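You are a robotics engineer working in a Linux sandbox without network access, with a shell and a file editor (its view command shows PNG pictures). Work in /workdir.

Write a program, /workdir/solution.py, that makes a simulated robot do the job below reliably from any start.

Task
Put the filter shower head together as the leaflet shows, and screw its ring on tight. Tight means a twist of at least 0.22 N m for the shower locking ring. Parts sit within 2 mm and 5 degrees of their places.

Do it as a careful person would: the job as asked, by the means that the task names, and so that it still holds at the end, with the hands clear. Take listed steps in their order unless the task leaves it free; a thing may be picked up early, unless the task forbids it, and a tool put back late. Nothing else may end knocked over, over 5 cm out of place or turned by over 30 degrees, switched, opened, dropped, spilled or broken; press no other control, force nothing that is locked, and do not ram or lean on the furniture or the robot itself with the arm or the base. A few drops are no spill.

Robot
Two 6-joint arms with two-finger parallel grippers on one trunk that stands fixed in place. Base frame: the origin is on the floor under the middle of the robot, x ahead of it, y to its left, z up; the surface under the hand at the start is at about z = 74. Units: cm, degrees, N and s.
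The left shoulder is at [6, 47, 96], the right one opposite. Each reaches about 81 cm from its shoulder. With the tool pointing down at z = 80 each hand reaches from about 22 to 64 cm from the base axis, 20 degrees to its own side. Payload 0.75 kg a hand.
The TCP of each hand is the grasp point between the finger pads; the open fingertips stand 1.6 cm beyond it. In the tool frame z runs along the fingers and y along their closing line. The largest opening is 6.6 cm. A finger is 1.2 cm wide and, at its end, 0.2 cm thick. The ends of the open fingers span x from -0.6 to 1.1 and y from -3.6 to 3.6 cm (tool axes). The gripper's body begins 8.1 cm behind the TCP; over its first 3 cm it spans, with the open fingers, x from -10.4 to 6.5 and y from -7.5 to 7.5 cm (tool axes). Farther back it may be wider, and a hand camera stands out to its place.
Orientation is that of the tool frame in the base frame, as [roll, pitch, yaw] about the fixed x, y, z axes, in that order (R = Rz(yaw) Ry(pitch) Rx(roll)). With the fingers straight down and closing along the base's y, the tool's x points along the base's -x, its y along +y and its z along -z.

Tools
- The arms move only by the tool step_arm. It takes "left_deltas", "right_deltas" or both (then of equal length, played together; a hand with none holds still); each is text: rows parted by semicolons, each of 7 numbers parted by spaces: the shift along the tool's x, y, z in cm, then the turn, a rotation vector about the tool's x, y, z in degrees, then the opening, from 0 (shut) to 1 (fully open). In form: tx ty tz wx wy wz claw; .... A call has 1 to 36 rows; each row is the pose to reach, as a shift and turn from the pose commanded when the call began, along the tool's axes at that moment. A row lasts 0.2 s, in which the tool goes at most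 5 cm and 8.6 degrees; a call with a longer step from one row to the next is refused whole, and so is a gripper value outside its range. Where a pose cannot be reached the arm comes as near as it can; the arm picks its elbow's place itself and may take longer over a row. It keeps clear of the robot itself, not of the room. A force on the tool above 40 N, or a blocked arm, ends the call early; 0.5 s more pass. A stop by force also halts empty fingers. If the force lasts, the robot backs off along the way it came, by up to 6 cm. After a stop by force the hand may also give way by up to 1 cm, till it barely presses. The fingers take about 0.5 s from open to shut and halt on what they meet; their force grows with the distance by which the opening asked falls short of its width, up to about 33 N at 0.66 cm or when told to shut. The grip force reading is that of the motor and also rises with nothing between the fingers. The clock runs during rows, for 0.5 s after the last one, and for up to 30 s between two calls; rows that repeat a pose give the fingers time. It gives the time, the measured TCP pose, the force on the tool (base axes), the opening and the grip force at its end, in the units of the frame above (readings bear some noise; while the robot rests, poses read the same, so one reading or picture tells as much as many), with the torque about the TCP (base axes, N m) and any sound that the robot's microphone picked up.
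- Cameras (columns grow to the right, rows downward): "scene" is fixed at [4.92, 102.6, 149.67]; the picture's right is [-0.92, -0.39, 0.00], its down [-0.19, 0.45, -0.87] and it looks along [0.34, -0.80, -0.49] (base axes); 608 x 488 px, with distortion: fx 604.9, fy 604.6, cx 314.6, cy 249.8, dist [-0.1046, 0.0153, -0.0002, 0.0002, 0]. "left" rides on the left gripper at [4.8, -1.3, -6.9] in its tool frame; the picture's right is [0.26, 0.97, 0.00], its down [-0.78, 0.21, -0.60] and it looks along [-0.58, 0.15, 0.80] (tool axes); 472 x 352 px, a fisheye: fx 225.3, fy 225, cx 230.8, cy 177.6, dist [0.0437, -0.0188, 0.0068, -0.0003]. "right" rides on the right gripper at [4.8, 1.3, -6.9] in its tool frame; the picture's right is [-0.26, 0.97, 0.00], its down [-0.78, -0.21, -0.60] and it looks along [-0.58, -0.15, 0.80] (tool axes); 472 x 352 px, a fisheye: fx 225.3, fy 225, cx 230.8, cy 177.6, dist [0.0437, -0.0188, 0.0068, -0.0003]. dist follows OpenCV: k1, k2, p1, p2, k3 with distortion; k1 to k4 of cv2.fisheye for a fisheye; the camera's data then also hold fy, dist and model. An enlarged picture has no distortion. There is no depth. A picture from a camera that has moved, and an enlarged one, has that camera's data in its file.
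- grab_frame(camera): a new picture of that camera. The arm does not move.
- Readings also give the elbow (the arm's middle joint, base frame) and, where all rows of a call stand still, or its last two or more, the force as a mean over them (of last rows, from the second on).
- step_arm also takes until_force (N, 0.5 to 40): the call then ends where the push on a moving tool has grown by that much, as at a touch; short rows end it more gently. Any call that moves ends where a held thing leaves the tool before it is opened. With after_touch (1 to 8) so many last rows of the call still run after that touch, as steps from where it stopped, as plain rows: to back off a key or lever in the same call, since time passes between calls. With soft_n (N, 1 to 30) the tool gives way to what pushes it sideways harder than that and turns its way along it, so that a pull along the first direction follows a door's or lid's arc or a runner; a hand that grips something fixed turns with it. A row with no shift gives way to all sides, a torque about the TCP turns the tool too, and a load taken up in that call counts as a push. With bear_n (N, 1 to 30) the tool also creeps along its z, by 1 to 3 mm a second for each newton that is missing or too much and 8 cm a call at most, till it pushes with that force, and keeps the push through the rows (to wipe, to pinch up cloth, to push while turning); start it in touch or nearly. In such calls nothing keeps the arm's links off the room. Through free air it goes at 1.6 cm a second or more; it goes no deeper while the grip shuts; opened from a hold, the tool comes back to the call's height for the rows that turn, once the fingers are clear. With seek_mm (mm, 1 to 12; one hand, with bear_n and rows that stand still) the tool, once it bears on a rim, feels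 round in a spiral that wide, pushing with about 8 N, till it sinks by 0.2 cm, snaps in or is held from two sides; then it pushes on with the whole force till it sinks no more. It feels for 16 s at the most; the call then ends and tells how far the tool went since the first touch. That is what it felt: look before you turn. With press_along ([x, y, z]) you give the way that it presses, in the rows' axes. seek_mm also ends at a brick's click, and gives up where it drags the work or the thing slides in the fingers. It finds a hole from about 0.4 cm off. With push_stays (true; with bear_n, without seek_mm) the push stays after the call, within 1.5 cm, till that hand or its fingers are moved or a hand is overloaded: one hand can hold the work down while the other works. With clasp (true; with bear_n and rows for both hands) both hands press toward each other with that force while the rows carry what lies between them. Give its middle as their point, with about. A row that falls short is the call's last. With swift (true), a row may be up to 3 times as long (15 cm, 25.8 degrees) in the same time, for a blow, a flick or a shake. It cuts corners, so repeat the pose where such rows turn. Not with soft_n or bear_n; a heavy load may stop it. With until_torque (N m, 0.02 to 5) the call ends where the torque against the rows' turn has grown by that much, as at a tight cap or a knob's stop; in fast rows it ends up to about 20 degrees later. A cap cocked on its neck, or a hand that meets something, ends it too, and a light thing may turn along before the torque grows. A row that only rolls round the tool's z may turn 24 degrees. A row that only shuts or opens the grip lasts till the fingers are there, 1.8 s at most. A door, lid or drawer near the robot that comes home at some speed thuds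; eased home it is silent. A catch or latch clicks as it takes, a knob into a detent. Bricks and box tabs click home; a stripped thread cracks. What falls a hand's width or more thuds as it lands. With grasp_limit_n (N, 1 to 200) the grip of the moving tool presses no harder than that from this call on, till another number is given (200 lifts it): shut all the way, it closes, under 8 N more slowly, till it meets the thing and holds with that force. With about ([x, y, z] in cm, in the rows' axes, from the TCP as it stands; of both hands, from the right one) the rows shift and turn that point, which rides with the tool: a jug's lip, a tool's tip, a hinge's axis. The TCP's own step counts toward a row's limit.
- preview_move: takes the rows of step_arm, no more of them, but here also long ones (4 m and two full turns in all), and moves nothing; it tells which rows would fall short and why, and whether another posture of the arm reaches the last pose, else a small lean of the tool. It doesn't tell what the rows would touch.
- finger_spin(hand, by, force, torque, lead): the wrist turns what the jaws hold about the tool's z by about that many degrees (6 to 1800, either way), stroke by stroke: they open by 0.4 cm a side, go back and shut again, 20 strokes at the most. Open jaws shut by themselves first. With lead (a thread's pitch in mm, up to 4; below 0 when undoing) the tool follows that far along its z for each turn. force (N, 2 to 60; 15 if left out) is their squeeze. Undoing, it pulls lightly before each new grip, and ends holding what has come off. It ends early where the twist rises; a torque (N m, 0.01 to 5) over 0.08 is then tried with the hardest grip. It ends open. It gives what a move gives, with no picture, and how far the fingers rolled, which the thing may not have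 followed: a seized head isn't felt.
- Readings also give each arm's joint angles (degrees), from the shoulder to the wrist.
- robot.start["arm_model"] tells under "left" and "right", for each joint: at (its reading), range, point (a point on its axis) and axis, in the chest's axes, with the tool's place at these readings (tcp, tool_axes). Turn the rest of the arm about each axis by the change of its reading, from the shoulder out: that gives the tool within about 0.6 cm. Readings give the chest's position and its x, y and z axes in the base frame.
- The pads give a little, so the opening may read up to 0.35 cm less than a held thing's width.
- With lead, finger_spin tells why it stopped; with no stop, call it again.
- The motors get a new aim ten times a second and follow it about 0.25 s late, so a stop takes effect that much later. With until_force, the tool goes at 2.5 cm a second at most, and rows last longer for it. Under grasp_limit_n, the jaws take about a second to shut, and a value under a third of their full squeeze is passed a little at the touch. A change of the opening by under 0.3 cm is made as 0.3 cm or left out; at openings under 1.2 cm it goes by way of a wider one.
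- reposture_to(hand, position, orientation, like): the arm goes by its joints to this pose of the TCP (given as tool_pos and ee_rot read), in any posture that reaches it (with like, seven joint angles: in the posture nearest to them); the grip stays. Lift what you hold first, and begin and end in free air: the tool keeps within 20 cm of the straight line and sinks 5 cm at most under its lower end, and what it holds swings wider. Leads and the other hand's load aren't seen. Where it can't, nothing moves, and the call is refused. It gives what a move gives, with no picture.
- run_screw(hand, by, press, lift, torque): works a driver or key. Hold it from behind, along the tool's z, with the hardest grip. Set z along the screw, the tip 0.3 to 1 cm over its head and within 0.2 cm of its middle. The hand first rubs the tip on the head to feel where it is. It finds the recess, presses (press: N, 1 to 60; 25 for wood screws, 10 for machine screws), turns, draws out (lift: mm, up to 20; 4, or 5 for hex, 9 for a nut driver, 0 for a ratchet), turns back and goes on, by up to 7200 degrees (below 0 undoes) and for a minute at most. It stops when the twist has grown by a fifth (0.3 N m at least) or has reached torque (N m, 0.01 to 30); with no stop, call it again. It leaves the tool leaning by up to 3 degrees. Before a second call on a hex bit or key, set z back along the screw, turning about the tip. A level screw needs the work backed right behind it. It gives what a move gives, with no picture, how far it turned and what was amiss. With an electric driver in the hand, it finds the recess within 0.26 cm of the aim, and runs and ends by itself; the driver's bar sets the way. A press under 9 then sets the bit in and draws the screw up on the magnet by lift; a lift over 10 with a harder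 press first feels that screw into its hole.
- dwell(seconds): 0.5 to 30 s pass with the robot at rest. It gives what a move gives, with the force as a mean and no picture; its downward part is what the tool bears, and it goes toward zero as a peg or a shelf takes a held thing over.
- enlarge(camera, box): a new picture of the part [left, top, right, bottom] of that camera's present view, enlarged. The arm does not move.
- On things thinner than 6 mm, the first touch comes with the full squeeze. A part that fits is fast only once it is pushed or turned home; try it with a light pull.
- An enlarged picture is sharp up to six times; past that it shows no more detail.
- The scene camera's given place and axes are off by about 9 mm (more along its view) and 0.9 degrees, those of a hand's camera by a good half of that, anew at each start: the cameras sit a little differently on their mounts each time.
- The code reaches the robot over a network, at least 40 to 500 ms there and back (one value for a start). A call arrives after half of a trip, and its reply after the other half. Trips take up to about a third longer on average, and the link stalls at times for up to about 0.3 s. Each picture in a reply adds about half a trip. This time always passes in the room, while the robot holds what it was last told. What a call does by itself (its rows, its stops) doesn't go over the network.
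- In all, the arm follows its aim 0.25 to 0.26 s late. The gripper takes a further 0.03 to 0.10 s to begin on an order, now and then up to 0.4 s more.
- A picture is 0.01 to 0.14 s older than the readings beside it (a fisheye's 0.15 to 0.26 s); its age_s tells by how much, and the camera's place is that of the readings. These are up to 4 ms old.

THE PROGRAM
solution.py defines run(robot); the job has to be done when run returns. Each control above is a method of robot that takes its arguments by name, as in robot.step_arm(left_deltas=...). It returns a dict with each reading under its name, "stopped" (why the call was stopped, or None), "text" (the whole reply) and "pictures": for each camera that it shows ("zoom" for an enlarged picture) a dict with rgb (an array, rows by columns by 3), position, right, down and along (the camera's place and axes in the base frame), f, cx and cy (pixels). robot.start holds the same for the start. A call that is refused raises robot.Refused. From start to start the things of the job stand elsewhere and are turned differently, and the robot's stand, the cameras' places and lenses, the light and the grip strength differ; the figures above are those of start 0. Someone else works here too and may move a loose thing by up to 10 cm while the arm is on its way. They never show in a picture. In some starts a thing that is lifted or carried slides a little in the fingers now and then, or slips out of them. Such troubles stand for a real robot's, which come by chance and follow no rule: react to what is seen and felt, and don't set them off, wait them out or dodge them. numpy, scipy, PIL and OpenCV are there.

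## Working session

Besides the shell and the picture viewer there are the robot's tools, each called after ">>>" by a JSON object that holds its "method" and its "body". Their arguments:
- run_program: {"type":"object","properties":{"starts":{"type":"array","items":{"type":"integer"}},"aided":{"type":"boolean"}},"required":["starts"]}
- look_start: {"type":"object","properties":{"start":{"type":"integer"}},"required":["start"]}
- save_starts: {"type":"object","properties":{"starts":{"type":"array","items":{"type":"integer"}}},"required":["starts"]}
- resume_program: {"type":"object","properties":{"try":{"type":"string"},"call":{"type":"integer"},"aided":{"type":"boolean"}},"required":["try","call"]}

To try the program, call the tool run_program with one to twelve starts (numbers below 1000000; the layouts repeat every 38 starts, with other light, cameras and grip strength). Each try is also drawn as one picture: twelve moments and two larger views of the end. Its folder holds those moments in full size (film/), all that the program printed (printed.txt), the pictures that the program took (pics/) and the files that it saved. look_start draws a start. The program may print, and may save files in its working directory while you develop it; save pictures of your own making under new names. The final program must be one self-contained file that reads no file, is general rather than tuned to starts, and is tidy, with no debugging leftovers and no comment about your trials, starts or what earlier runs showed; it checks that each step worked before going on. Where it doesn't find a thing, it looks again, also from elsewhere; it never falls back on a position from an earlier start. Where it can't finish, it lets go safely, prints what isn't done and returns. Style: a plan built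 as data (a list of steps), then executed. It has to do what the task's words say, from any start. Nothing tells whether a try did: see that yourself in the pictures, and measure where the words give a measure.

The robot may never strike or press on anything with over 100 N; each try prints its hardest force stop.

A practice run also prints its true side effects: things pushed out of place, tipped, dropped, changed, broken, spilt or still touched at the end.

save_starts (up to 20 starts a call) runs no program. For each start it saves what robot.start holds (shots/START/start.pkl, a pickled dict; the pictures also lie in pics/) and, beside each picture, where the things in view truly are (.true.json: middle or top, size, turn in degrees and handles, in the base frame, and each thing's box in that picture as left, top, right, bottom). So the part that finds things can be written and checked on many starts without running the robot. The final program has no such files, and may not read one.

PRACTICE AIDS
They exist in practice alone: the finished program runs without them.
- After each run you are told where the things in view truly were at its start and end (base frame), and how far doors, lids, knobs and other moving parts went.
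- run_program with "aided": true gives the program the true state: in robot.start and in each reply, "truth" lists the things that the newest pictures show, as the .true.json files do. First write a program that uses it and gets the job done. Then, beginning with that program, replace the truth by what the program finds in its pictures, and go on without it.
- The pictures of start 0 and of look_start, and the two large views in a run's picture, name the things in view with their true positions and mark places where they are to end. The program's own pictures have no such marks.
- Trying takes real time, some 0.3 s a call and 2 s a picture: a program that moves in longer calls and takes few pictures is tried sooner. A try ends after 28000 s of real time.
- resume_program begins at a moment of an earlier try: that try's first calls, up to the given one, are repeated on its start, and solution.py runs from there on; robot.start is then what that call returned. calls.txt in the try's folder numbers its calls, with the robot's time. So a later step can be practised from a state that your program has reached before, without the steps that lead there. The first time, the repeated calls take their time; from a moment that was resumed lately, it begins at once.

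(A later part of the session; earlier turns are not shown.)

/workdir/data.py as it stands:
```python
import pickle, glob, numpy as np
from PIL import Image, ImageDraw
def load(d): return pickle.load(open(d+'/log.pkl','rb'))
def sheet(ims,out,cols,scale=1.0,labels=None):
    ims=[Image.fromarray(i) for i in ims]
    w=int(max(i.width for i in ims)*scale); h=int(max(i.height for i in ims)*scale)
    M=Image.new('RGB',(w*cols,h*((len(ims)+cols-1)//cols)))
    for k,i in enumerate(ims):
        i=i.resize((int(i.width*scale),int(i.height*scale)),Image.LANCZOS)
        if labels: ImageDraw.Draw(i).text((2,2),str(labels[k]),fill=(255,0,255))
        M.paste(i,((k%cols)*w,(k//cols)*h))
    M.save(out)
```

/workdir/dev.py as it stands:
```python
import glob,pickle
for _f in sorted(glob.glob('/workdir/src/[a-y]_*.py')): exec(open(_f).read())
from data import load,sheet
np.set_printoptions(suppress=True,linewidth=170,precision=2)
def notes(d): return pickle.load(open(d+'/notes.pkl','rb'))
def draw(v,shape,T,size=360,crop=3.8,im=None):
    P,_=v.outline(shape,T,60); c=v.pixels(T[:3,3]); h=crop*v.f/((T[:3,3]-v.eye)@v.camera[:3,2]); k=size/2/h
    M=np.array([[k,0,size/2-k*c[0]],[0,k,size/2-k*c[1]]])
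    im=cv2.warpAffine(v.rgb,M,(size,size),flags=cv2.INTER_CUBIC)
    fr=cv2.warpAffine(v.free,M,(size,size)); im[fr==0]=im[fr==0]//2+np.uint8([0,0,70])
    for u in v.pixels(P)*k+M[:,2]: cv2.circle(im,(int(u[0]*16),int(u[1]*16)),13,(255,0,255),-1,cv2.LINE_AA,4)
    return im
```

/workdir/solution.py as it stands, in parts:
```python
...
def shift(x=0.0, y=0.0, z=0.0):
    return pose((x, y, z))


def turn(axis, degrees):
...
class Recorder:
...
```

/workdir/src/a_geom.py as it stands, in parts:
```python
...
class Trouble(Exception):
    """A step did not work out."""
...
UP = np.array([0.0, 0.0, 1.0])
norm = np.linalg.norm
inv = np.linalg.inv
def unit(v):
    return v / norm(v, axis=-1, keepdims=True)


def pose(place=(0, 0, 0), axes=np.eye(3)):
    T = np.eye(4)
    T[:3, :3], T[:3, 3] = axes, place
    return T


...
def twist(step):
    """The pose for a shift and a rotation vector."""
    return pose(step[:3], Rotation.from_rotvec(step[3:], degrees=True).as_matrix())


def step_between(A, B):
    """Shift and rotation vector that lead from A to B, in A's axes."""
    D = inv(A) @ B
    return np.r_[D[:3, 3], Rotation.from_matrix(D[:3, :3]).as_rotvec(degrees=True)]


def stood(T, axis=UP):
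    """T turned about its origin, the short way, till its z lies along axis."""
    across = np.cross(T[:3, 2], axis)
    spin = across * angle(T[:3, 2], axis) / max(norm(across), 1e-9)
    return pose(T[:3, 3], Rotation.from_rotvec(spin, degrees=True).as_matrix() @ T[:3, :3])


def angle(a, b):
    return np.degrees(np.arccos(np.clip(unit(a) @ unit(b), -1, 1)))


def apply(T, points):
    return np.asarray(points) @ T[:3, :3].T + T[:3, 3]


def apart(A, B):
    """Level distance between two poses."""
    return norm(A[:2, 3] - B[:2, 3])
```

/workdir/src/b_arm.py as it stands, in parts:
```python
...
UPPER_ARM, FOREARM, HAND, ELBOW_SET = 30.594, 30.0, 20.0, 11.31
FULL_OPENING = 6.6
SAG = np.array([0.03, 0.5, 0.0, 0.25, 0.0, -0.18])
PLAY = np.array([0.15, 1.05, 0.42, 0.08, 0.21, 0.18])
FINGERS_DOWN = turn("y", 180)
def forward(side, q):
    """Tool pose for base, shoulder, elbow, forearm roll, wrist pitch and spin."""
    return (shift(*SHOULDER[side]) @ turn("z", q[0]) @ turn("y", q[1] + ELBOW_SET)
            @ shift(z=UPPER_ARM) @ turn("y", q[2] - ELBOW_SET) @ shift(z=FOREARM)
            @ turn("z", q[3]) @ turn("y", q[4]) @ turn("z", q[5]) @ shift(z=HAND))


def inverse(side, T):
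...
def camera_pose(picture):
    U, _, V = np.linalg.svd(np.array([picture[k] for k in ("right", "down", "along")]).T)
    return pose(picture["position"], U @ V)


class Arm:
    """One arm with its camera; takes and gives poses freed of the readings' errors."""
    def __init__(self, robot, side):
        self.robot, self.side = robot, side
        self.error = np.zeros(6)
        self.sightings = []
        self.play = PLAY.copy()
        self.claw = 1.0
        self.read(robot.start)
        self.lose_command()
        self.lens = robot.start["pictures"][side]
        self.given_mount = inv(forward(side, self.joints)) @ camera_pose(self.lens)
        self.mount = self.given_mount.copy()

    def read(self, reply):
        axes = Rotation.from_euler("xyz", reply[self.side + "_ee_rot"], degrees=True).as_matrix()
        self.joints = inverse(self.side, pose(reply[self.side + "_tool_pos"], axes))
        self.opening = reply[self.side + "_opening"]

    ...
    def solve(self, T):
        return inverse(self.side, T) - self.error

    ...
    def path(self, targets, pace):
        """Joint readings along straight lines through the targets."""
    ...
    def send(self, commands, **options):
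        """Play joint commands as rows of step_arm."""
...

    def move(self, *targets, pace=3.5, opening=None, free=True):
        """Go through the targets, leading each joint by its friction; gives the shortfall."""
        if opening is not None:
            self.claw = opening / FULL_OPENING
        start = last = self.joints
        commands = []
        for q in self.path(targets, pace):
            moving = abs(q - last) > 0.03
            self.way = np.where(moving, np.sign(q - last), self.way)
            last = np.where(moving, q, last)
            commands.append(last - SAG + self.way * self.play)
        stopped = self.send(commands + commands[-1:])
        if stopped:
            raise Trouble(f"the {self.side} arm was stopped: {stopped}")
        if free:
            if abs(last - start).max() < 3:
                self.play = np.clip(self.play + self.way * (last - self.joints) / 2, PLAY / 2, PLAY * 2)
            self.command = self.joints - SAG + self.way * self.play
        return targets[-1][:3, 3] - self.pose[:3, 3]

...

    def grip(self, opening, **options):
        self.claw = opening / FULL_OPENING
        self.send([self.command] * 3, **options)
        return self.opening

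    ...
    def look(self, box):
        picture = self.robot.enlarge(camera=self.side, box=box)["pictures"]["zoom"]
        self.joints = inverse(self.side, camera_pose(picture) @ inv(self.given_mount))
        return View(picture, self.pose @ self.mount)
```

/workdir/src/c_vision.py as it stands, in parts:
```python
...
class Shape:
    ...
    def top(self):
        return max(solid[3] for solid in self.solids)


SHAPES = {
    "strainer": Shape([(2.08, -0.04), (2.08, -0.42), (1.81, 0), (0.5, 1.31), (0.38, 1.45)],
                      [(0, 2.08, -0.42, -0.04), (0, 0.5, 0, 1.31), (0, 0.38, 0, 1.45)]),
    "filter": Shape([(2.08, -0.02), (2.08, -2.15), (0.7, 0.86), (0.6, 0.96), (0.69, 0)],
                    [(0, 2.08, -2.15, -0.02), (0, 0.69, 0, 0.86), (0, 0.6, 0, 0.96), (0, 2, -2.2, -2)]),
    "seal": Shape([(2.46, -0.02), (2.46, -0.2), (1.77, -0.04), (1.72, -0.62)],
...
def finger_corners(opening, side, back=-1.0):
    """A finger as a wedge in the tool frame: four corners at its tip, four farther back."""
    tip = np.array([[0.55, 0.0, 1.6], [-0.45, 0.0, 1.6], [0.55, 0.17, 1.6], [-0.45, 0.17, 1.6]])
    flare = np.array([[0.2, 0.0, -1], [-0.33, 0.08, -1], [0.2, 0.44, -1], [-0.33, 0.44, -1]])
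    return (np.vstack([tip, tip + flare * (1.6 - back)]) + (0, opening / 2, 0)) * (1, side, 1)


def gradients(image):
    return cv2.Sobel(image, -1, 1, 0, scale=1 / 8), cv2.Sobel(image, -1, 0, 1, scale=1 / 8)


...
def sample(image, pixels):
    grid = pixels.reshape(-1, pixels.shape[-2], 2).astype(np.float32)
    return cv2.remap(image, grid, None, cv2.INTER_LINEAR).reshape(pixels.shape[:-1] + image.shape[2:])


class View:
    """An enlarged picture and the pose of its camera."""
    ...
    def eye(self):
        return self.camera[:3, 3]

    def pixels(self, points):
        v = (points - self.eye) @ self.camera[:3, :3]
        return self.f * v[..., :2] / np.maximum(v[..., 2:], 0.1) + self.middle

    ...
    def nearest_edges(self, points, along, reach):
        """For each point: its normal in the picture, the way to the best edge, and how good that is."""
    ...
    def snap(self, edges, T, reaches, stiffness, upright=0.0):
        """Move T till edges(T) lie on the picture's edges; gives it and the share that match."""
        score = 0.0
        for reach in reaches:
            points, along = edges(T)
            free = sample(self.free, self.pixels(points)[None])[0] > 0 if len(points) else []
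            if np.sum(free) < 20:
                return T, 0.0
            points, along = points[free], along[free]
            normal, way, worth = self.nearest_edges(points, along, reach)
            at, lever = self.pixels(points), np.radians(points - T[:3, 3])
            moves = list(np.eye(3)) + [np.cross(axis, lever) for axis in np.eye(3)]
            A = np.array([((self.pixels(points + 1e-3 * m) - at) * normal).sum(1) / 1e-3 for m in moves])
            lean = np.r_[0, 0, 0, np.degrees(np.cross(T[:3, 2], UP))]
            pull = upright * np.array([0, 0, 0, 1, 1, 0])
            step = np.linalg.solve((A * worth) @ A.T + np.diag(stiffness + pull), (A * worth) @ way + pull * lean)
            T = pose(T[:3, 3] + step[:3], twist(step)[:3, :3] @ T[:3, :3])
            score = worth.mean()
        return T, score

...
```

```bash
cd /workdir; cat > t8.py <<'E'
from dev import *
import sys
def trace(d,side):
    st,log=load(d); a=Arm(type('R',(),{'start':st}),side); C=forward(side,a.command); out=[]
    for i,(n,k,r) in enumerate(log):
        if n=='step_arm' and side+'_deltas' in k:
            rows=np.array([x.split() for x in k[side+'_deltas'].split(';')],float)
            c0=inverse(side,C); q0=a.joints
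            C=C@twist(rows[-1,:6]); a.read(r)
            if r['stopped']: C=forward(side,a.joints)
            c=inverse(side,C); out.append((i,len(rows),c-c0,a.joints-q0,a.joints-c))
        elif n=='enlarge' and k['camera']==side:
            q0=a.joints; a.joints=inverse(side,camera_pose(r['pictures']['zoom'])@inv(a.given_mount)); out.append((i,0,np.zeros(6),a.joints-q0,a.joints-inverse(side,C)))
    return out
if __name__=='__main__':
    for i,n,dc,dq,e in trace(sys.argv[1],sys.argv[2])[:int(sys.argv[3])]: print(f'{i:3d} {n:2d}',dc[[0,1,2,4]],dq[[0,1,2,4]],e)
E
python3 t8.py runs/007_start1 right 22; python3 t8.py runs/007_start10 right 17
```

```text
  1 10 [-13.7   10.63   2.06 -12.32] [-13.52   9.53   2.12 -12.23] [ 0.21 -0.6   0.05  0.4   0.09  0.03]
  2  0 [0. 0. 0. 0.] [ 0.    0.25 -0.43  0.17] [ 0.21 -0.35 -0.38  0.42  0.26  0.01]
  3  2 [-0.11 -2.82  6.49 -6.07] [-0.2  -0.3   6.33 -5.92] [ 0.12  2.16 -0.53  0.76  0.41  0.01]
  4  2 [ 0.39 -0.64  0.53 -0.29] [ 0.11 -0.82  1.17 -0.84] [-0.17  1.98  0.1   0.67 -0.14 -0.21]
  5  2 [-0.01  2.1  -1.06  0.76] [ 0.1   0.02 -0.43  0.61] [-0.05 -0.1   0.74  0.48 -0.3  -0.52]
  6  2 [-0.3   0.17 -0.22 -0.26] [ 0.01  0.06 -0.23  0.07] [ 0.26 -0.22  0.73  0.48  0.04 -0.46]
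  7  2 [-0.13  0.11 -0.   -0.12] [-0.11  0.06 -0.15 -0.01] [ 0.27 -0.28  0.58  0.48  0.15 -0.16]
  8  0 [0. 0. 0. 0.] [-0.01  0.13 -0.23  0.1 ] [ 0.27 -0.15  0.35  0.5   0.26 -0.15]
  9  2 [ 0.34  2.08  1.58 -3.07] [ 0.05  1.73  1.34 -3.27] [-0.02 -0.49  0.11  0.67  0.06 -0.4 ]
 10  2 [-0.    0.21 -0.    0.54] [ 0.04  0.56 -0.11  0.65] [ 0.02 -0.15  0.01  0.44  0.17 -0.3 ]
 11  2 [-0.33 -2.29  0.19 -0.82] [-0.06 -0.06  0.11 -0.66] [ 0.29  2.08 -0.07  0.45  0.34  0.07]
 12  2 [ 0.   -0.29  0.01  0.29] [-0.06 -0.15  0.03  0.02] [ 0.23  2.22 -0.05  0.64  0.07 -0.3 ]
 13  2 [ 0.29 -0.14 -0.58  0.07] [ 0.09 -0.06 -0.35  0.  ] [ 0.03  2.3   0.19  0.54  0.   -0.2 ]
 14  0 [0. 0. 0. 0.] [ 0.02  0.1  -0.19  0.06] [ 0.05  2.41 -0.    0.53  0.07 -0.18]
 15  2 [ 0.01  2.65 -0.35  0.41] [ 0.06  0.41 -0.56  0.47] [ 0.1   0.17 -0.21  0.57  0.12 -0.05]
 16  3 [0. 0. 0. 0.] [ 0.01  0.03 -0.08  0.05] [ 0.12  0.2  -0.29  0.57  0.17 -0.03]
 17  0 [0. 0. 0. 0.] [ 0.01  0.19 -0.41  0.26] [ 0.13  0.4  -0.7   0.57  0.44 -0.03]
 18  2 [-0.21 -2.41  0.84 -0.34] [ 0.02 -0.32  1.08 -0.7 ] [ 0.36  2.48 -0.47  0.64  0.07  0.01]
 19  3 [0. 0. 0. 0.] [-0.01 -0.03  0.03  0.01] [ 0.36  2.45 -0.44  0.64  0.08  0.  ]
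 20  0 [0. 0. 0. 0.] [-0.01  0.2  -0.38  0.2 ] [ 0.35  2.65 -0.82  0.68  0.28 -0.03]
 21  2 [-0.12 -0.2  -0.16  0.46] [-0.12 -0.35  0.39 -0.17] [ 0.35  2.49 -0.27  0.64 -0.35 -0.08]
 22  3 [0. 0. 0. 0.] [-0.01 -0.01 -0.05  0.25] [ 0.34  2.49 -0.31  0.64 -0.1  -0.09]
  1 10 [-12.3   -9.27  39.05 -29.38] [-12.13 -10.12  38.6  -29.24] [ 0.2  -0.35 -0.45  0.47  0.14 -0.21]
  2  0 [0. 0. 0. 0.] [-0.09  0.01  0.05 -0.13] [ 0.11 -0.33 -0.4   0.53  0.01 -0.32]
  3  3 [ 1.06  4.87 -1.39 -4.41] [ 0.89  4.93 -0.56 -4.21] [-0.07 -0.27  0.43  0.57  0.22 -0.58]
  4  2 [ 0.01 -2.18 -0.05 -0.07] [ 0.05 -0.05 -0.28 -0.07] [-0.03  1.85  0.2   0.69  0.22 -0.5 ]
  5  2 [-0.32 -0.    0.84  0.  ] [-0.09  0.01  0.04 -0.14] [ 0.2   1.86 -0.6   0.68  0.08 -0.26]
  6  2 [-0.   -0.    0.19  0.42] [-0.03 -0.12  0.33  0.19] [ 0.17  1.74 -0.45  0.69 -0.15 -0.57]
  7  2 [ 0.25  2.1  -0.79 -0.29] [-0.01  0.01  0.03 -0.24] [-0.08 -0.35  0.37  0.69 -0.1  -0.55]
  8  0 [0. 0. 0. 0.] [-0.06  0.04  0.03 -0.08] [-0.15 -0.31  0.4   0.66 -0.19 -0.56]
  9  2 [ 0.06  2.7   1.93 -3.7 ] [ 0.1   2.49  1.35 -3.63] [-0.11 -0.51 -0.18  0.73 -0.12 -0.61]
 10  2 [ 0.04  0.18 -1.14  0.  ] [ 0.07  0.53 -0.73  0.4 ] [-0.08 -0.17  0.22  0.6   0.28 -0.62]
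 11  2 [ 0.01 -2.09  0.84 -0.38] [ 0.07  0.02 -0.01 -0.31] [-0.02  1.94 -0.63  0.72  0.34 -0.69]
 12  2 [-0.26 -0.37  0.43 -0.06] [ 0.02 -0.48  0.56 -0.18] [ 0.26  1.83 -0.49  0.79  0.22 -0.58]
 13  2 [-0.14  2.1  -0.84  0.66] [-0.07 -0.02  0.06  0.26] [ 0.33 -0.29  0.41  0.67 -0.18 -0.31]
 14  0 [0. 0. 0. 0.] [-0.1   0.01 -0.   -0.05] [ 0.23 -0.29  0.41  0.66 -0.23 -0.36]
 15  2 [ 0.34 -2.42  1.01 -0.01] [ 0.11 -0.29  0.06  0.17] [-0.    1.84 -0.55  0.46 -0.04 -0.5 ]
 16  3 [0. 0. 0. 0.] [ 0.02 -0.   -0.02  0.12] [ 0.01  1.83 -0.57  0.47  0.08 -0.49]
 17  0 [0. 0. 0. 0.] [-0.09 -0.06  0.11 -0.07] [-0.08  1.77 -0.45  0.54  0.   -0.57]
```

```bash
cd /workdir; python3 - <<'E'
from dev import *
for s in (1,10):
    st,log=load(f'runs/007_start{s}'); side='right'
    a=Arm(type('R',(),{'start':st}),side); print('start',a.given_mount[:3,3],st['clock'])
    for i,(n,k,r) in enumerate(log[:37]):
        if n=='step_arm': a.read(r)
        else:
            M=inv(forward(side,a.joints))@camera_pose(r['pictures']['zoom']); print(i,M[:3,3],step_between(a.given_mount,M)[3:],a.joints[5].round())
    print([ (r['right_tool_pos']) for n,k,r in log[36:] if n=='step_arm'][:12])
E
```

```text
start [ 4.82  1.3  -6.95] 0.0
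2 [ 4.74  1.31 -6.92] [ 0.    0.03 -0.  ] 0.0
8 [ 4.77  1.3  -6.94] [0.01 0.   0.04] -0.0
14 [ 4.77  1.32 -6.94] [-0.02  0.   -0.01] 0.0
17 [ 4.75  1.31 -6.97] [ 0.05 -0.   -0.01] -0.0
20 [ 4.75  1.3  -6.94] [0.04 0.03 0.  ] 0.0
23 [ 4.78  1.33 -6.95] [-0.02 -0.06  0.  ] -0.0
26 [ 4.82  1.3  -6.91] [-0.06 -0.02 -0.04] 60.0
29 [ 4.83  1.26 -6.93] [-0.18 -0.03  0.04] 120.0
32 [ 4.74  1.26 -6.92] [-0.01  0.03  0.05] -60.0
35 [ 4.72  1.22 -6.93] [-0.06  0.18  0.06] -120.0
[[28.34, -36.15, 100.61], [28.29, -36.19, 100.59], [28.26, -36.2, 100.6], [28.25, -36.21, 100.6], [28.24, -36.21, 100.59], [28.23, -36.22, 100.59], [28.22, -36.23, 100.59], [28.21, -36.23, 100.59], [28.21, -36.23, 100.6], [28.21, -36.25, 100.6], [28.21, -36.25, 100.61], [28.2, -36.25, 100.61]]
start [ 4.74  1.28 -6.94] 0.0
2 [ 4.74  1.22 -6.91] [-0.05  0.04  0.04] -0.0
8 [ 4.74  1.23 -6.9 ] [-0.01 -0.04  0.02] 1.0
14 [ 4.73  1.2  -6.94] [-0.04 -0.02  0.03] 1.0
17 [ 4.77  1.22 -6.95] [-0.01  0.02  0.08] 1.0
20 [ 4.72  1.25 -6.93] [-0.06  0.    0.02] 1.0
23 [ 4.72  1.21 -6.91] [-0.06  0.01  0.  ] 1.0
26 [ 4.75  1.3  -6.96] [-0.03  0.02  0.02] 61.0
29 [ 4.73  1.29 -6.92] [0.03 0.07 0.13] 121.0
32 [ 4.79  1.24 -6.97] [-0.01 -0.06  0.04] -59.0
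35 [ 4.82  1.25 -6.98] [0.1  0.02 0.03] -119.0
[[28.04, -36.06, 100.31], [27.99, -36.11, 100.27], [27.96, -36.13, 100.28], [27.94, -36.14, 100.27], [27.93, -36.15, 100.26], [27.92, -36.16, 100.26], [27.9, -36.19, 100.22], [27.89, -36.2, 100.21], [27.88, -36.21, 100.21], [27.87, -36.21, 100.21], [27.86, -36.22, 100.21], [27.85, -36.23, 100.22]]
```

```bash
cd /workdir; cat > t9.py <<'E'
from dev import *
from scipy.spatial import ConvexHull
S=[]
for s,side in ((1,'right'),(1,'left'),(6,'right'),(10,'right'),(10,'left'),(17,'right')):
    d=f'runs/007_start{s}'; st,log=load(d); a=Arm(type('R',(),{'start':st}),side)
    N=[(i,k) for i,kind,k in notes(d) if kind=='spin' and k['side']==side and k['q']>.45]
    obs=[(forward(side,k['joints']),inv(k['camera'])@k['T']) for i,k in N]
    M0=a.given_mount
    def res(x):
        M=pose(M0[:3,3]+x[:3],twist(x[:6])[:3,:3]@M0[:3,:3])
        Ts=np.array([A@M@B for A,B in obs]); p=Ts[:,:3,3]; z=np.degrees(Ts[:,:2,2])
        return np.r_[((p-p.mean(0))/.03).ravel(),((z-z.mean(0))/.3).ravel(),x[:3]/.4,x[3:]/.35]
    r=least_squares(res,np.zeros(6)); print(s,side,r.x,np.abs(r.fun[:21]).mean().round(2))
    pics=[]
    for i,k in N:
        v=View(log[i][2]['pictures']['zoom'],M0)
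        L=cv2.GaussianBlur(v.rgb.astype(np.float32).max(2),(0,0),.8)
        cs,_=cv2.findContours((L<100).astype(np.uint8),cv2.RETR_EXTERNAL,cv2.CHAIN_APPROX_NONE)
        pts=np.vstack([c[:,0] for c in cs if len(c)>200]).astype(float); pts=pts[(pts.min(1)>3)&(pts.max(1)<468)]
        o=k['opening']; tips=v.pixels(np.array([[0,o/2,1.6],[0,-o/2,1.6]]))
        pts=pts[np.linalg.norm(pts[:,None]-tips,axis=2).min(1)<85]
        G=np.dstack(gradients(L)); n=unit(sample(G,pts[None])[0]+1e-9)
        off=np.arange(-3,3.1,1); g=sample(np.linalg.norm(G,axis=2),pts[:,None]+n[:,None]*off[:,None])**2
        pics.append(dict(v=v,o=o,pts=(pts+n*((g*off).sum(1)/g.sum(1))[:,None])[::2]))
    S.append(dict(res=res,x=r.x,M0=M0,pics=pics))
def corners(g,o,side,zb=-1.0):
    x1,x0,t0,xa,xb,t,y0,yb,ya=g
    P=np.array([[x1,y0,1.6],[x0,y0,1.6],[x1,t0,1.6],[x0,t0,1.6],[xa,ya,zb],[xb,yb,zb],[xa,t,zb],[xb,t,zb]])
    P[:,1]=side*(P[:,1]+o/2); return P
def dist(d,g,M):
    d['v'].camera=M; out=[]
    for side in (-1,1):
        H=ConvexHull(d['v'].pixels(corners(g,d['o'],side))).equations
        out.append((d['pts']@H[:,:2].T+H[:,2]).max(1))
    return np.min(out,0)
mk=lambda M0,x:pose(M0[:3,3]+x[:3],twist(x[:6])[:3,:3]@M0[:3,:3])
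g0=np.array([.55,-.45,.17,1.07,-1.3,1.3,0,.2,0])
def res(x,fs):
    g=x[:9]; c=x[9:].reshape(-1,6)
    e=np.concatenate([dist(d,g,mk(s['M0'],c[i])) for i,s in enumerate(S) for d in s['pics']])
    return np.concatenate([np.sign(e)*np.sqrt(np.log1p((e/fs)**2))*.5,((g-g0)/[.2,.2,.1,1,1,1,.1,.3,.3])]+[s['res'](c[i]) for i,s in enumerate(S)])
x=np.r_[g0,np.concatenate([s['x'] for s in S])]
for fs in (12,4,1.5,.7):
    r=least_squares(res,x,args=(fs,),max_nfev=12); x=r.x; print(x[:9])
c=x[9:].reshape(-1,6); print(c)
for i,s in enumerate(S): print(np.array([np.median(np.abs(dist(d,x[:9],mk(s['M0'],c[i])))) for d in s['pics']]))
ims=[]
for d in S[0]['pics'][:3]+S[4]['pics'][:3]:
    im=d['v'].rgb.copy()
    for side in (-1,1):
        u=d['v'].pixels(corners(x[:9],d['o'],side)); u=u[ConvexHull(u).vertices]
        cv2.polylines(im,[(u*16).astype(np.int32)],True,(255,0,255),1,cv2.LINE_AA,4)
    ims.append(im)
sheet(ims,'pics/m.png',3)
E
python3 t9.py
```

```text
1 right [-0.09 -0.29  0.02 -0.04 -0.19  0.03] 0.44
1 left [-0.29  0.39  0.02  0.22  0.05 -0.03] 0.36
6 right [-0.18  0.05 -0.06 -0.01  0.33  0.04] 0.71
10 right [ 0.25 -0.27 -0.04  0.36  0.86  0.01] 0.34
10 left [-0.86  0.19  0.04  0.15  0.23  0.03] 0.45
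17 right [-0.49  1.07  0.07 -0.3   0.4  -0.08] 0.71
[ 0.05 -0.93  0.    0.77 -1.86  1.91 -0.51 -0.42  0.31]
[ 0.07 -0.91 -0.08  0.55 -1.68  2.4  -0.45 -0.37 -0.  ]
[ 0.19 -0.87 -0.15  0.44 -1.58  2.53 -0.44 -0.29  0.12]
[ 0.21 -0.89 -0.2   0.43 -1.57  2.57 -0.43 -0.27  0.02]
[[-0.35  0.93 -1.05 -1.34 -0.11  3.02]
 [-0.7   1.33 -0.48  0.02  0.7   2.  ]
 [-0.61  1.03 -2.09 -0.82  0.55  1.56]
 [-0.32  0.99 -1.13 -0.57 -0.05  0.12]
 [-0.91  1.37 -1.45 -0.26  0.96  3.07]
 [-0.39  0.92 -1.72 -0.29  0.33 -1.6 ]]
[ 7.31 10.81  9.42  1.62  1.8   3.1   1.16]
[2.93 8.7  9.76 1.18 7.71 1.25 1.28]
[ 2.76 13.74 12.07  1.39  1.9   2.23  1.61]
[21.73 22.75 16.32 21.64 20.77 19.22 21.83]
[ 6.55 16.7  11.89  9.21 24.35  1.37  3.32]
[22.09 12.75 10.73  9.22 18.67]
```

View /workdir/pics/m.png

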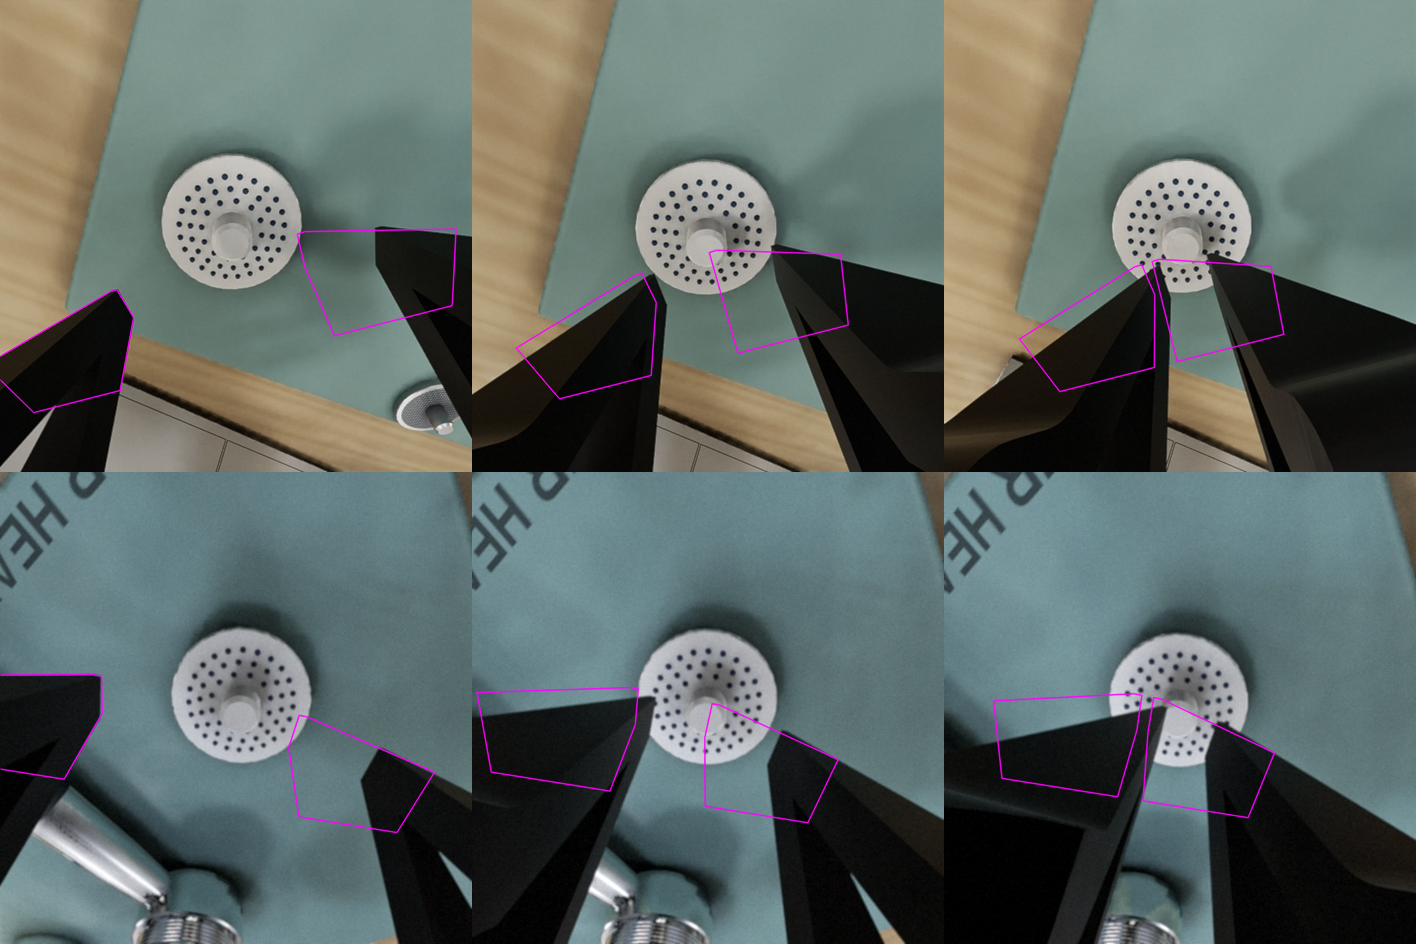

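```bash
cd /workdir; cat >> src/c_vision.py <<'E'
def finger_edges(opening):
    """Points on the open fingers' silhouettes (tool frame), their directions and each finger's middle."""
    points, along, middles = [], [], []
    for side in (-1, 1):
        corner = finger_corners(opening, side)
        for a, b, count in ((2, 6, 24), (0, 1, 16), (1, 5, 24)):
            points.append(corner[a] + np.linspace(0.1, 0.9, count)[:, None] * (corner[b] - corner[a]))
            along += [unit(corner[b] - corner[a])] * count
            middles += [corner.mean(0)] * count
    return np.vstack(points), np.array(along), np.array(middles)


def find_fingers(view, opening):
    """The tool's pose in a view whose camera is given in the tool frame, and how well it fits."""
    points, along, middles = finger_edges(opening)
    at = view.pixels(points)
    out = unit(view.pixels(points + 0.01 * along) - at)[:, ::-1] * (1, -1)
    out *= np.sign(((at - view.pixels(middles)) * out).sum(1))[:, None]
    light = np.log(np.maximum(view.lab[..., 0], 0) + 15)
    across = np.arange(-1.5, 1.51, 0.1)
    best, T = -np.inf, np.eye(4)
    for depth in across[::3]:
        shifts = apply(pose(axes=view.camera[:3, :3]), [(x, y, depth) for x in across for y in across])
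        at = view.pixels(points + shifts[:, None])
        score = np.minimum(sample(light, at + 4 * out) - sample(light, at - 4 * out), 0.6).mean(1)
        if score.max() > best:
            best, T = score.max(), pose(shifts[score.argmax()])
    return view.snap(lambda T: (apply(T, points), along @ T[:3, :3].T), T, (8, 5, 3, 3, 3),
                     np.array([5, 5, 5, 1e5, 1e5, 1e5]))


E
python3 - <<'E'
import re
s=open('/workdir/t9.py').read()
a=s.index("        L=cv2.GaussianBlur"); b=s.index("    S.append")
s=s[:a]+'''        o=k['opening']; T,q=find_fingers(v,o); print('   ',o,-T[:3,3],round(q,2))
        P,A,_=finger_edges(o); P=apply(T,P); n,way,w=v.nearest_edges(P,A,5)
        if q>.4: pics.append(dict(v=v,o=o,pts=(v.pixels(P)+n*way[:,None])[w>.4]))
        if o>6 and len(pics)==1: r.x[:3]=-T[:3,3]
'''+s[b:]
s=s.replace("(12,4,1.5,.7)","(6,2,.7)")
open('/workdir/t9.py','w').write(s)
E
python3 t9.py
```

```text
1 right [-0.09 -0.29  0.02 -0.04 -0.19  0.03] 0.44
    6.59 [-0.44 -0.31  0.53] 0.94
    3.0 [-0.44 -0.32  0.53] 0.92
    1.19 [-0.51 -0.34  0.7 ] 0.86
    6.59 [-0.44 -0.31  0.53] 0.96
    6.59 [-0.44 -0.31  0.53] 0.95
    6.59 [-0.44 -0.31  0.53] 0.96
    6.59 [-0.44 -0.31  0.53] 0.96
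1 left [-0.29  0.39  0.02  0.22  0.05 -0.03] 0.36
    6.59 [-0.6   0.45  0.59] 0.89
    3.0 [-0.6   0.45  0.6 ] 0.92
    1.19 [-0.66  0.46  0.73] 0.9
    6.59 [-0.6   0.45  0.58] 0.89
    6.59 [-0.6   0.45  0.58] 0.88
    6.59 [-0.6   0.45  0.59] 0.9
    6.59 [-0.6   0.45  0.58] 0.9
6 right [-0.18  0.05 -0.06 -0.01  0.33  0.04] 0.71
    6.61 [-0.51  0.05 -0.75] 0.92
    3.0 [-0.52  0.04 -0.73] 0.92
    1.22 [-0.5   0.04 -0.75] 0.85
    6.61 [-0.51  0.05 -0.75] 0.92
    6.61 [-0.51  0.05 -0.75] 0.92
    6.61 [-0.51  0.05 -0.75] 0.92
    6.61 [-0.51  0.05 -0.75] 0.92
10 right [ 0.25 -0.27 -0.04  0.36  0.86  0.01] 0.34
    6.59 [ 0.09 -0.35 -0.2 ] 0.98
    3.0 [ 0.09 -0.35 -0.18] 0.96
    1.2 [ 0.03 -0.36 -0.06] 0.9
    6.59 [ 0.09 -0.35 -0.2 ] 0.98
    6.59 [ 0.09 -0.35 -0.2 ] 0.98
    6.59 [ 0.09 -0.35 -0.2 ] 0.98
    6.59 [ 0.09 -0.35 -0.2 ] 0.98
10 left [-0.86  0.19  0.04  0.15  0.23  0.03] 0.45
    6.59 [-1.14  0.14  0.89] 0.81
    3.0 [-1.15  0.14  0.93] 0.89
    1.2 [-1.19  0.15  1.05] 0.88
    6.59 [-1.14  0.14  0.89] 0.8
    6.59 [-1.15  0.14  0.89] 0.72
    6.59 [-1.14  0.14  0.89] 0.86
    6.59 [-1.15  0.14  0.89] 0.86
17 right [-0.49  1.07  0.07 -0.3   0.4  -0.08] 0.71
    6.59 [-0.6   1.26  0.01] 0.49
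    3.01 [-0.77  1.    0.44] 0.81
    1.2 [-0.7   1.06  0.27] 0.63
    6.59 [-0.73  1.02  0.39] 0.87
    6.59 [-0.74  1.02  0.4 ] 0.88
[ 0.13 -1.72  0.08  0.96 -1.17  2.48 -0.58  1.71  0.28]
[ 0.19 -1.84  0.01  0.82 -1.26  2.52 -0.51  1.68  0.27]
[ 0.3  -1.72  0.07  0.68 -1.38  2.57 -0.5   1.69  0.13]
[[-0.44  0.99 -0.24 -1.19  0.04  2.72]
 [-0.59  1.13 -0.03 -0.48  0.49  1.3 ]
 [-0.42  1.   -1.84 -0.76  0.14  1.28]
 [-0.42  1.03 -0.35 -0.49  0.2   0.21]
 [-0.86  1.25 -0.9  -0.26  1.03  2.24]
 [-0.52  1.08 -0.76 -0.1   0.56 -0.77]]
[ 6.04 10.14 11.5   6.05  6.02  6.04  6.04]
[3.71 5.73 7.1  3.87 3.71 3.72 3.72]
[2.83 5.44 6.09 2.84 2.84 2.86 2.86]
[16.85 17.62 11.5  16.88 16.92 16.8  16.85]
[ 2.96 12.6  13.    4.45  3.65  4.44  5.01]
[9.97 7.44 4.7  7.12 7.16]
```

```bash
cd /workdir; python3 - <<'E'
s=open('src/c_vision.py').read()
s=s.replace("[[0.55, 0.0, 1.6], [-0.45, 0.0, 1.6], [0.55, 0.17, 1.6], [-0.45, 0.17, 1.6]]","[[0.87, 0.0, 1.6], [-0.13, 0.0, 1.6], [0.87, 0.17, 1.6], [-0.13, 0.17, 1.6]]")
open('src/c_vision.py','w').write(s)
s=open('src/b_arm.py').read()
s=s.replace("""        self.joints = inverse(self.side, camera_pose(picture) @ inv(self.given_mount))
""","")
s=s.replace("""        self.given_mount = inv(forward(side, self.joints)) @ camera_pose(self.lens)
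        self.mount = self.given_mount.copy()
""","""        self.mount = inv(self.pose) @ camera_pose(self.lens)
""")
open('src/b_arm.py','w').write(s)
E
cat > x2.py <<'E'
def run(robot):
    rec = Recorder(robot)
    a = Arm(rec, 'right'); Arm(rec, 'left').move(shift(28, 36, 100) @ FINGERS_DOWN)
    a.move(shift(30, -5, 90) @ FINGERS_DOWN)
    out = open('prev.txt', 'w')
    for yaw in (0, 45, 90, 180):
        for z in (77, 81, 85, 89):
            C = forward('right', a.command)
            rows = [np.r_[step_between(C, shift(x, -5, z) @ turn('z', yaw - (yaw == 180)) @ FINGERS_DOWN), 1] for x in [30] + list(np.arange(29, 13, -1))]
            r = rec.preview_move(right_deltas=';'.join(' '.join('%.2f' % v for v in row) for row in rows))
            out.write(f'{yaw} {z} {r["text"]}\n')
    out.close()
E
cat src/[a-z]_*.py x2.py > solution.py
```

```text
(no output)
```

>>> {"method": "run_program", "body": {"starts": [3], "aided": true}}

```text
start 3: the program ran to its end; ended at 6 s after 18 calls; force stops 0; side effects: none; picture: runs/008_start3/film.png
truly, at the start (base frame, cm): hand shower body middle [49.9, 7.2, 77.5], turned -66.0 degrees; mesh strainer middle [38.1, 2.2, 76.1], turned -134.0 degrees; bead filter middle [61.0, 4.9, 76.8], turned -172.0 degrees; shower seal middle [48.1, -14.0, 75.6], turned -4.0 degrees; spray plate middle [41.1, -17.7, 76.1], turned 176.0 degrees; shower locking ring middle [45.3, -7.1, 76.2], turned -91.0 degrees; green work board middle [51.9, 0.2, 74.6], turned -91.0 degrees
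truly, at the end (base frame, cm): hand shower body middle [49.9, 7.2, 77.5], turned -66.0 degrees; mesh strainer middle [38.1, 2.2, 76.1], turned -134.0 degrees; bead filter middle [61.0, 4.9, 76.8], turned -172.0 degrees; shower seal middle [48.1, -14.0, 75.6], turned -4.0 degrees; spray plate middle [41.1, -17.7, 76.1], turned 176.0 degrees; shower locking ring middle [45.3, -7.1, 76.2], turned -91.0 degrees; green work board middle [51.9, 0.2, 74.6], turned -91.0 degrees; boat funnel middle [49.5, 63.5, 76.2], turned -90.0 degrees
```

```bash
cd /workdir; cut -c1-420 runs/008_start3/prev.txt | head -40
```

```text
0 77 right hand would fall short: row 11, 12, 13, 14, 15, 16, 17 (row 11: the arm would meet the robot's body; short by 0.6 cm and 0.0 degrees; no clear posture reaches the last pose from here)
0 81 right hand would fall short: row 13, 14, 15, 16, 17 (row 13: the arm would meet the robot's body; short by 1.2 cm and 0.0 degrees; no clear posture reaches the last pose from here)
0 85 every row is in reach
0 89 every row is in reach
45 77 right hand would fall short: row 8, 9, 10, 11, 12, 13, 14, 15, 16, 17 (row 8: the arm would meet the robot's body; short by 0.9 cm and 0.0 degrees; no clear posture reaches the last pose from here)
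45 81 right hand would fall short: row 10, 11, 12, 13, 14, 15, 16, 17 (row 10: the arm would meet the robot's body; short by 1.1 cm and 0.0 degrees; no clear posture reaches the last pose from here)
45 85 every row is in reach
45 89 every row is in reach
90 77 right hand would fall short: row 8, 9, 10, 11, 12, 13, 14, 15, 16, 17 (row 8: the arm would meet the robot's body; short by 0.7 cm and 0.0 degrees; no clear posture reaches the last pose from here)
90 81 right hand would fall short: row 9, 10, 11, 12, 13, 14, 15, 16, 17 (row 9: the arm would meet the robot's body; short by 0.7 cm and 0.0 degrees; no clear posture reaches the last pose from here)
90 85 every row is in reach
90 89 every row is in reach
180 77 right hand would fall short: row 11, 12, 13, 14, 15, 16, 17 (row 11: the arm would meet the robot's body; short by 0.5 cm and 0.0 degrees; no clear posture reaches the last pose from here)
180 81 right hand would fall short: row 13, 14, 15, 16, 17 (row 13: the arm would meet the robot's body; short by 1.2 cm and 0.0 degrees; no clear posture reaches the last pose from here)
180 85 every row is in reach
180 89 every row is in reach
```

```bash
cd /workdir; python3 - <<'E'
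s=open('src/b_arm.py').read()
a=s.index("    def move(self"); b=s.index("    def grip(")
s=s[:a]+'''    def move(self, *targets, pace=3.5, rest=2, opening=None, free=True):
        """Go through the targets, leading each joint by its friction; gives the shortfall."""
        if opening is not None:
            self.claw = opening / FULL_OPENING
        start = last = self.joints
        commands = []
        for q in self.path(targets, pace):
            moving = abs(q - last) > 0.04
            self.way = np.where(moving, np.sign(q - last), self.way)
            last = np.where(moving, q, last)
            commands.append(last - SAG + self.way * self.play)
        stopped = self.send(commands + commands[-1:] * rest)
        if stopped:
            raise Trouble(f"the {self.side} arm was stopped: {stopped}")
        if free:
            if abs(last - start).max() < 3:
                self.play = np.clip(self.play + 0.25 * self.way * (last - self.joints), PLAY / 2, PLAY * 1.5)
            self.command = self.joints - SAG + self.way * self.play
        return targets[-1][:3, 3] - self.pose[:3, 3]

    def settle(self, target, within=0.04, **options):
        """Come to rest at the target; the light wrist joints make up the last sideways error."""
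        miss = self.move(target, rest=3, **options)
        for _ in range(4):
            here = self.pose
            along = miss @ here[:3, 2]
            across = miss - along * here[:3, 2]
            if abs(along) > 0.12 or norm(across) > 0.25:
                miss = self.move(target, rest=3)
            elif norm(across) > within:
                wrist = here @ shift(z=-HAND)
                self.move(stood(wrist, unit(target[:3, 3] - wrist[:3, 3])) @ shift(z=HAND))
                miss = target[:3, 3] - self.pose[:3, 3]
            else:
                break
        return miss

'''+s[b:]
open('src/b_arm.py','w').write(s)
s=open('src/c_vision.py').read()
s=s.replace("""            score = worth.mean()
""","""            score = worth.sum() / max(len(worth), 0.5 * len(free))
""")
open('src/c_vision.py','w').write(s)
E
cat > src/d_plan.py <<'E'
# ---------------------------------------------------------------- planning

TABLE, BOARD_TOP = 74.0, 75.2
BOARD_HALF = np.array([14.0, 22.0])
LEAFLET_LEAN = np.radians(28)
PLATFORM_EDGE, PLATFORM_TOP = 18.3, 83.0
TRAVEL_HEIGHT = 87.0
HANDLE_END, HANDLE_AXIS = 18.0, -2.3
PARKED = {"left": shift(28, 36, 98) @ FINGERS_DOWN, "right": shift(28, -36, 98) @ FINGERS_DOWN}


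@dataclass
class Handling:
    """How a thing is gripped and where it goes; heights are those of its main top face over the rim."""
    tip: tuple              # where the fingertips go, in the thing's frame
    pad: float              # where on the pads it lies, along the tool's x
    width: float
    approach: float         # opening on the way to it
    squeeze: float
    tilt: float = 0         # how far the hand may lean from its axis when it is put in
    release: float = 0      # height at which it is let go
    seat: float = 0         # height at which it ends


HANDLING = {
    "strainer": Handling((0, 0, 0.3), 0.3, 1.0, 2.6, 20, 12, -1.7, -3.1),
    "filter": Handling((0, 0, 0.2), 0.3, 1.4, 3.0, 20, 32, -0.9, -0.9),
    "seal": Handling((0, 0, -0.4), 0.3, 4.9, 6.2, 3, 22, 0.3, 0.2),
    "plate": Handling((0, 0, 0.25), 0.3, 1.4, 3.0, 20, 32, 0.5, 0.5),
    "ring": Handling((0, 0, -1.3), 0.0, 5.7, 6.6, 15, 0, 0.8, 0.7),
    "body": Handling((-6.0, 0, HANDLE_AXIS - 1.2), 0.3, 2.4, 4.6, 33),
    "handle": Handling((-13.0, 0, HANDLE_AXIS - 1.2), 0.3, 2.5, 4.6, 33),
}


def hand_balls(tool, opening):
    """The hand as balls: middles in the base frame and radii; the first two are the fingertips."""
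    fingers = [(x, side * (opening / 2 + out), z, r)
               for x, out, z, r in ((0.35, -0.1, 1.1, 0.5), (0.3, -0.1, 0.2, 0.9), (0.2, 0.1, -1.2, 1.3),
                                    (0.1, 0.4, -3.2, 1.8), (0, 0.3, -5.8, 2.1)) for side in (-1, 1)]
    rail = [(0, y, -10.4, 2.3) for y in (-5.4, -2.7, 0, 2.7, 5.4)]
    rest = [(5, 0, -8.3, 2.4), (-4.5, 0, -11, 2.6), (-8, 0, -10.8, 2.7), (0, 0, -15, 3.6), (0, 0, -20, 3.8)]
    balls = np.array(fingers + rail + rest)
    return apply(tool, balls[:, :3]), balls[:, 3]


def posts(name, T):
    """A thing as upright cylinders: x, y, radius, top."""
    shape = SHAPES[name]
    out = [(*T[:2, 3], shape.radius, T[2, 3] + shape.top + shape.radius * norm(T[:2, 2]) / 2)]
    if name == "body":
        out += [(*apply(T, (-x, 0, 0))[:2], 1.4, T[2, 3] + HANDLE_AXIS + 1.3)
                for x in np.linspace(3.5, HANDLE_END - 1, 10)]
    return np.array(out)


def gap_beyond(sideways, upward):
    """Distance from a solid that ends at a side and at a top."""
    return np.hypot(np.maximum(sideways, 0), np.maximum(upward, 0)) + np.minimum(np.maximum(sideways, upward), 0)


def grip_pose(name, T, spin, tilt):
    how = HANDLING[name]
    tip = shift(*how.tip) @ shift(z=0.5 * abs(np.sin(np.radians(tilt))))
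    return T @ tip @ turn("z", spin) @ turn("y", tilt) @ FINGERS_DOWN @ shift(x=-how.pad, z=-1.6)


def backed(tool, by):
    return tool @ shift(z=-by)


def raised(T, by):
    return shift(z=by) @ T


class World:
    """Where things are believed to be."""

    def __init__(self):
        self.board = None
        self.things = {}
        self.seated = []
        self.other_hand = None

    def inside_board(self, points):
        """How far inside the board's edge points lie."""
        local = (np.asarray(points)[..., :2] - self.board[:2, 3]) @ self.board[:2, :2]
        return (BOARD_HALF - abs(local)).min(-1)

    def obstacles(self, *but):
        found = [posts(name, T) for name, T in self.things.items() if name not in but + tuple(self.seated)]
        return np.vstack(found + [np.array([[0.0, 0.0, 0.0, 0.0]])])

    def crowding(self, tool, opening, obstacles):
        """A penalty for a hand that comes near anything."""
        middle, radius = hand_balls(tool, opening)
        z = middle[:, 2]
        sideways = norm(middle[:, None, :2] - obstacles[:, :2], axis=2) - obstacles[:, 2]
        things = gap_beyond(sideways, z[:, None] - obstacles[:, 3]).min(1) - radius
        ground = z - np.where(self.inside_board(middle) > 0, BOARD_TOP, TABLE) - radius
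        ground[:4] += (1.2, 1.2, 0.8, 0.8)
        beyond = apply(inv(self.board), middle)[:, 0] - BOARD_HALF[0]
        leaflet = (z - TABLE) * np.sin(LEAFLET_LEAN) - (beyond - 1.5) * np.cos(LEAFLET_LEAN) - radius
        platform = gap_beyond(middle[:, 0] - PLATFORM_EDGE, z - PLATFORM_TOP) - radius + 0.5
        gaps = [things, ground, leaflet + 0.3 * np.maximum(1 - leaflet, 0), platform]
        if self.other_hand is not None:
            others, sizes = self.other_hand
            gaps.append((norm(middle[:, None] - others, axis=2) - sizes).min(1) - radius - 1.5)
        return 10 * sum(max(0, 1.2 - gap.min()) ** 2 for gap in gaps)

    def effort(self, arm, tool, opening, obstacles):
        """How awkward it is for the arm to come to this pose along the tool's axis."""
        strain = arm.strain(tool)
        if strain > 0:
            return 100 + strain
        return abs(arm.solve(tool)[5]) / 60 + sum(
            self.crowding(backed(tool, by), width, obstacles) / 2 for by, width in ((0, opening), (3.5, FULL_OPENING)))

    def set_down(self, arm, name, in_hand, place, spins=range(0, 360, 15)):
        """The cheapest way to bring a held thing to a place: its cost and its pose there."""
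        obstacles = self.obstacles(name, "body") if apart(place, self.things["body"]) < 1 else self.obstacles(name)
        opening = HANDLING[name].width + 0.6
        options = [place @ turn("z", spin) for spin in spins]
        costs = [self.effort(arm, T @ inv(in_hand), opening, obstacles) for T in options]
        return min(costs), options[int(np.argmin(costs))]

    def put_in(self, arm, name, in_hand):
        """Like set_down, for the part's place in the body."""
        how = HANDLING[name]
        cost, T = self.set_down(arm, name, in_hand, self.things["body"] @ shift(z=how.release))
        leaning = angle(in_hand[:3, 2], -UP) > how.tilt + 3
        return cost + 100 * (leaning or (name == "ring" and arm.side != "right")), T

    def choose_grip(self, arms, name):
        """The arm, spin and tilt with which to take a part."""
        obstacles, options = self.obstacles(name), []
        for arm in arms:
            for tilt in (0, 10, 20, 30, 37, -10, -20):
                onward = self.put_in(arm, name, inv(grip_pose(name, np.eye(4), 0, tilt)))[0]
                for spin in range(0, 360, 15):
                    tool = grip_pose(name, self.things[name], spin, -tilt)
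                    cost = self.effort(arm, tool, HANDLING[name].approach, obstacles)
                    options.append((cost + abs(tilt) / 8 + min(onward, 15), arm, spin, -tilt))
        return min(options, key=lambda option: option[0])


E
python3 - <<'E'
from dev import *
T=grip_pose('strainer',shift(60,-47,75.6),0,-20); print(T, inverse('right',T))
E
```

```text
[[ -0.94   0.     0.34  59.73]
 [  0.     1.     0.   -47.  ]
 [ -0.34   0.    -0.94  77.68]
 [  0.     0.     0.     1.  ]] [ 0.   39.28 89.89  0.   30.82  0.  ]
```

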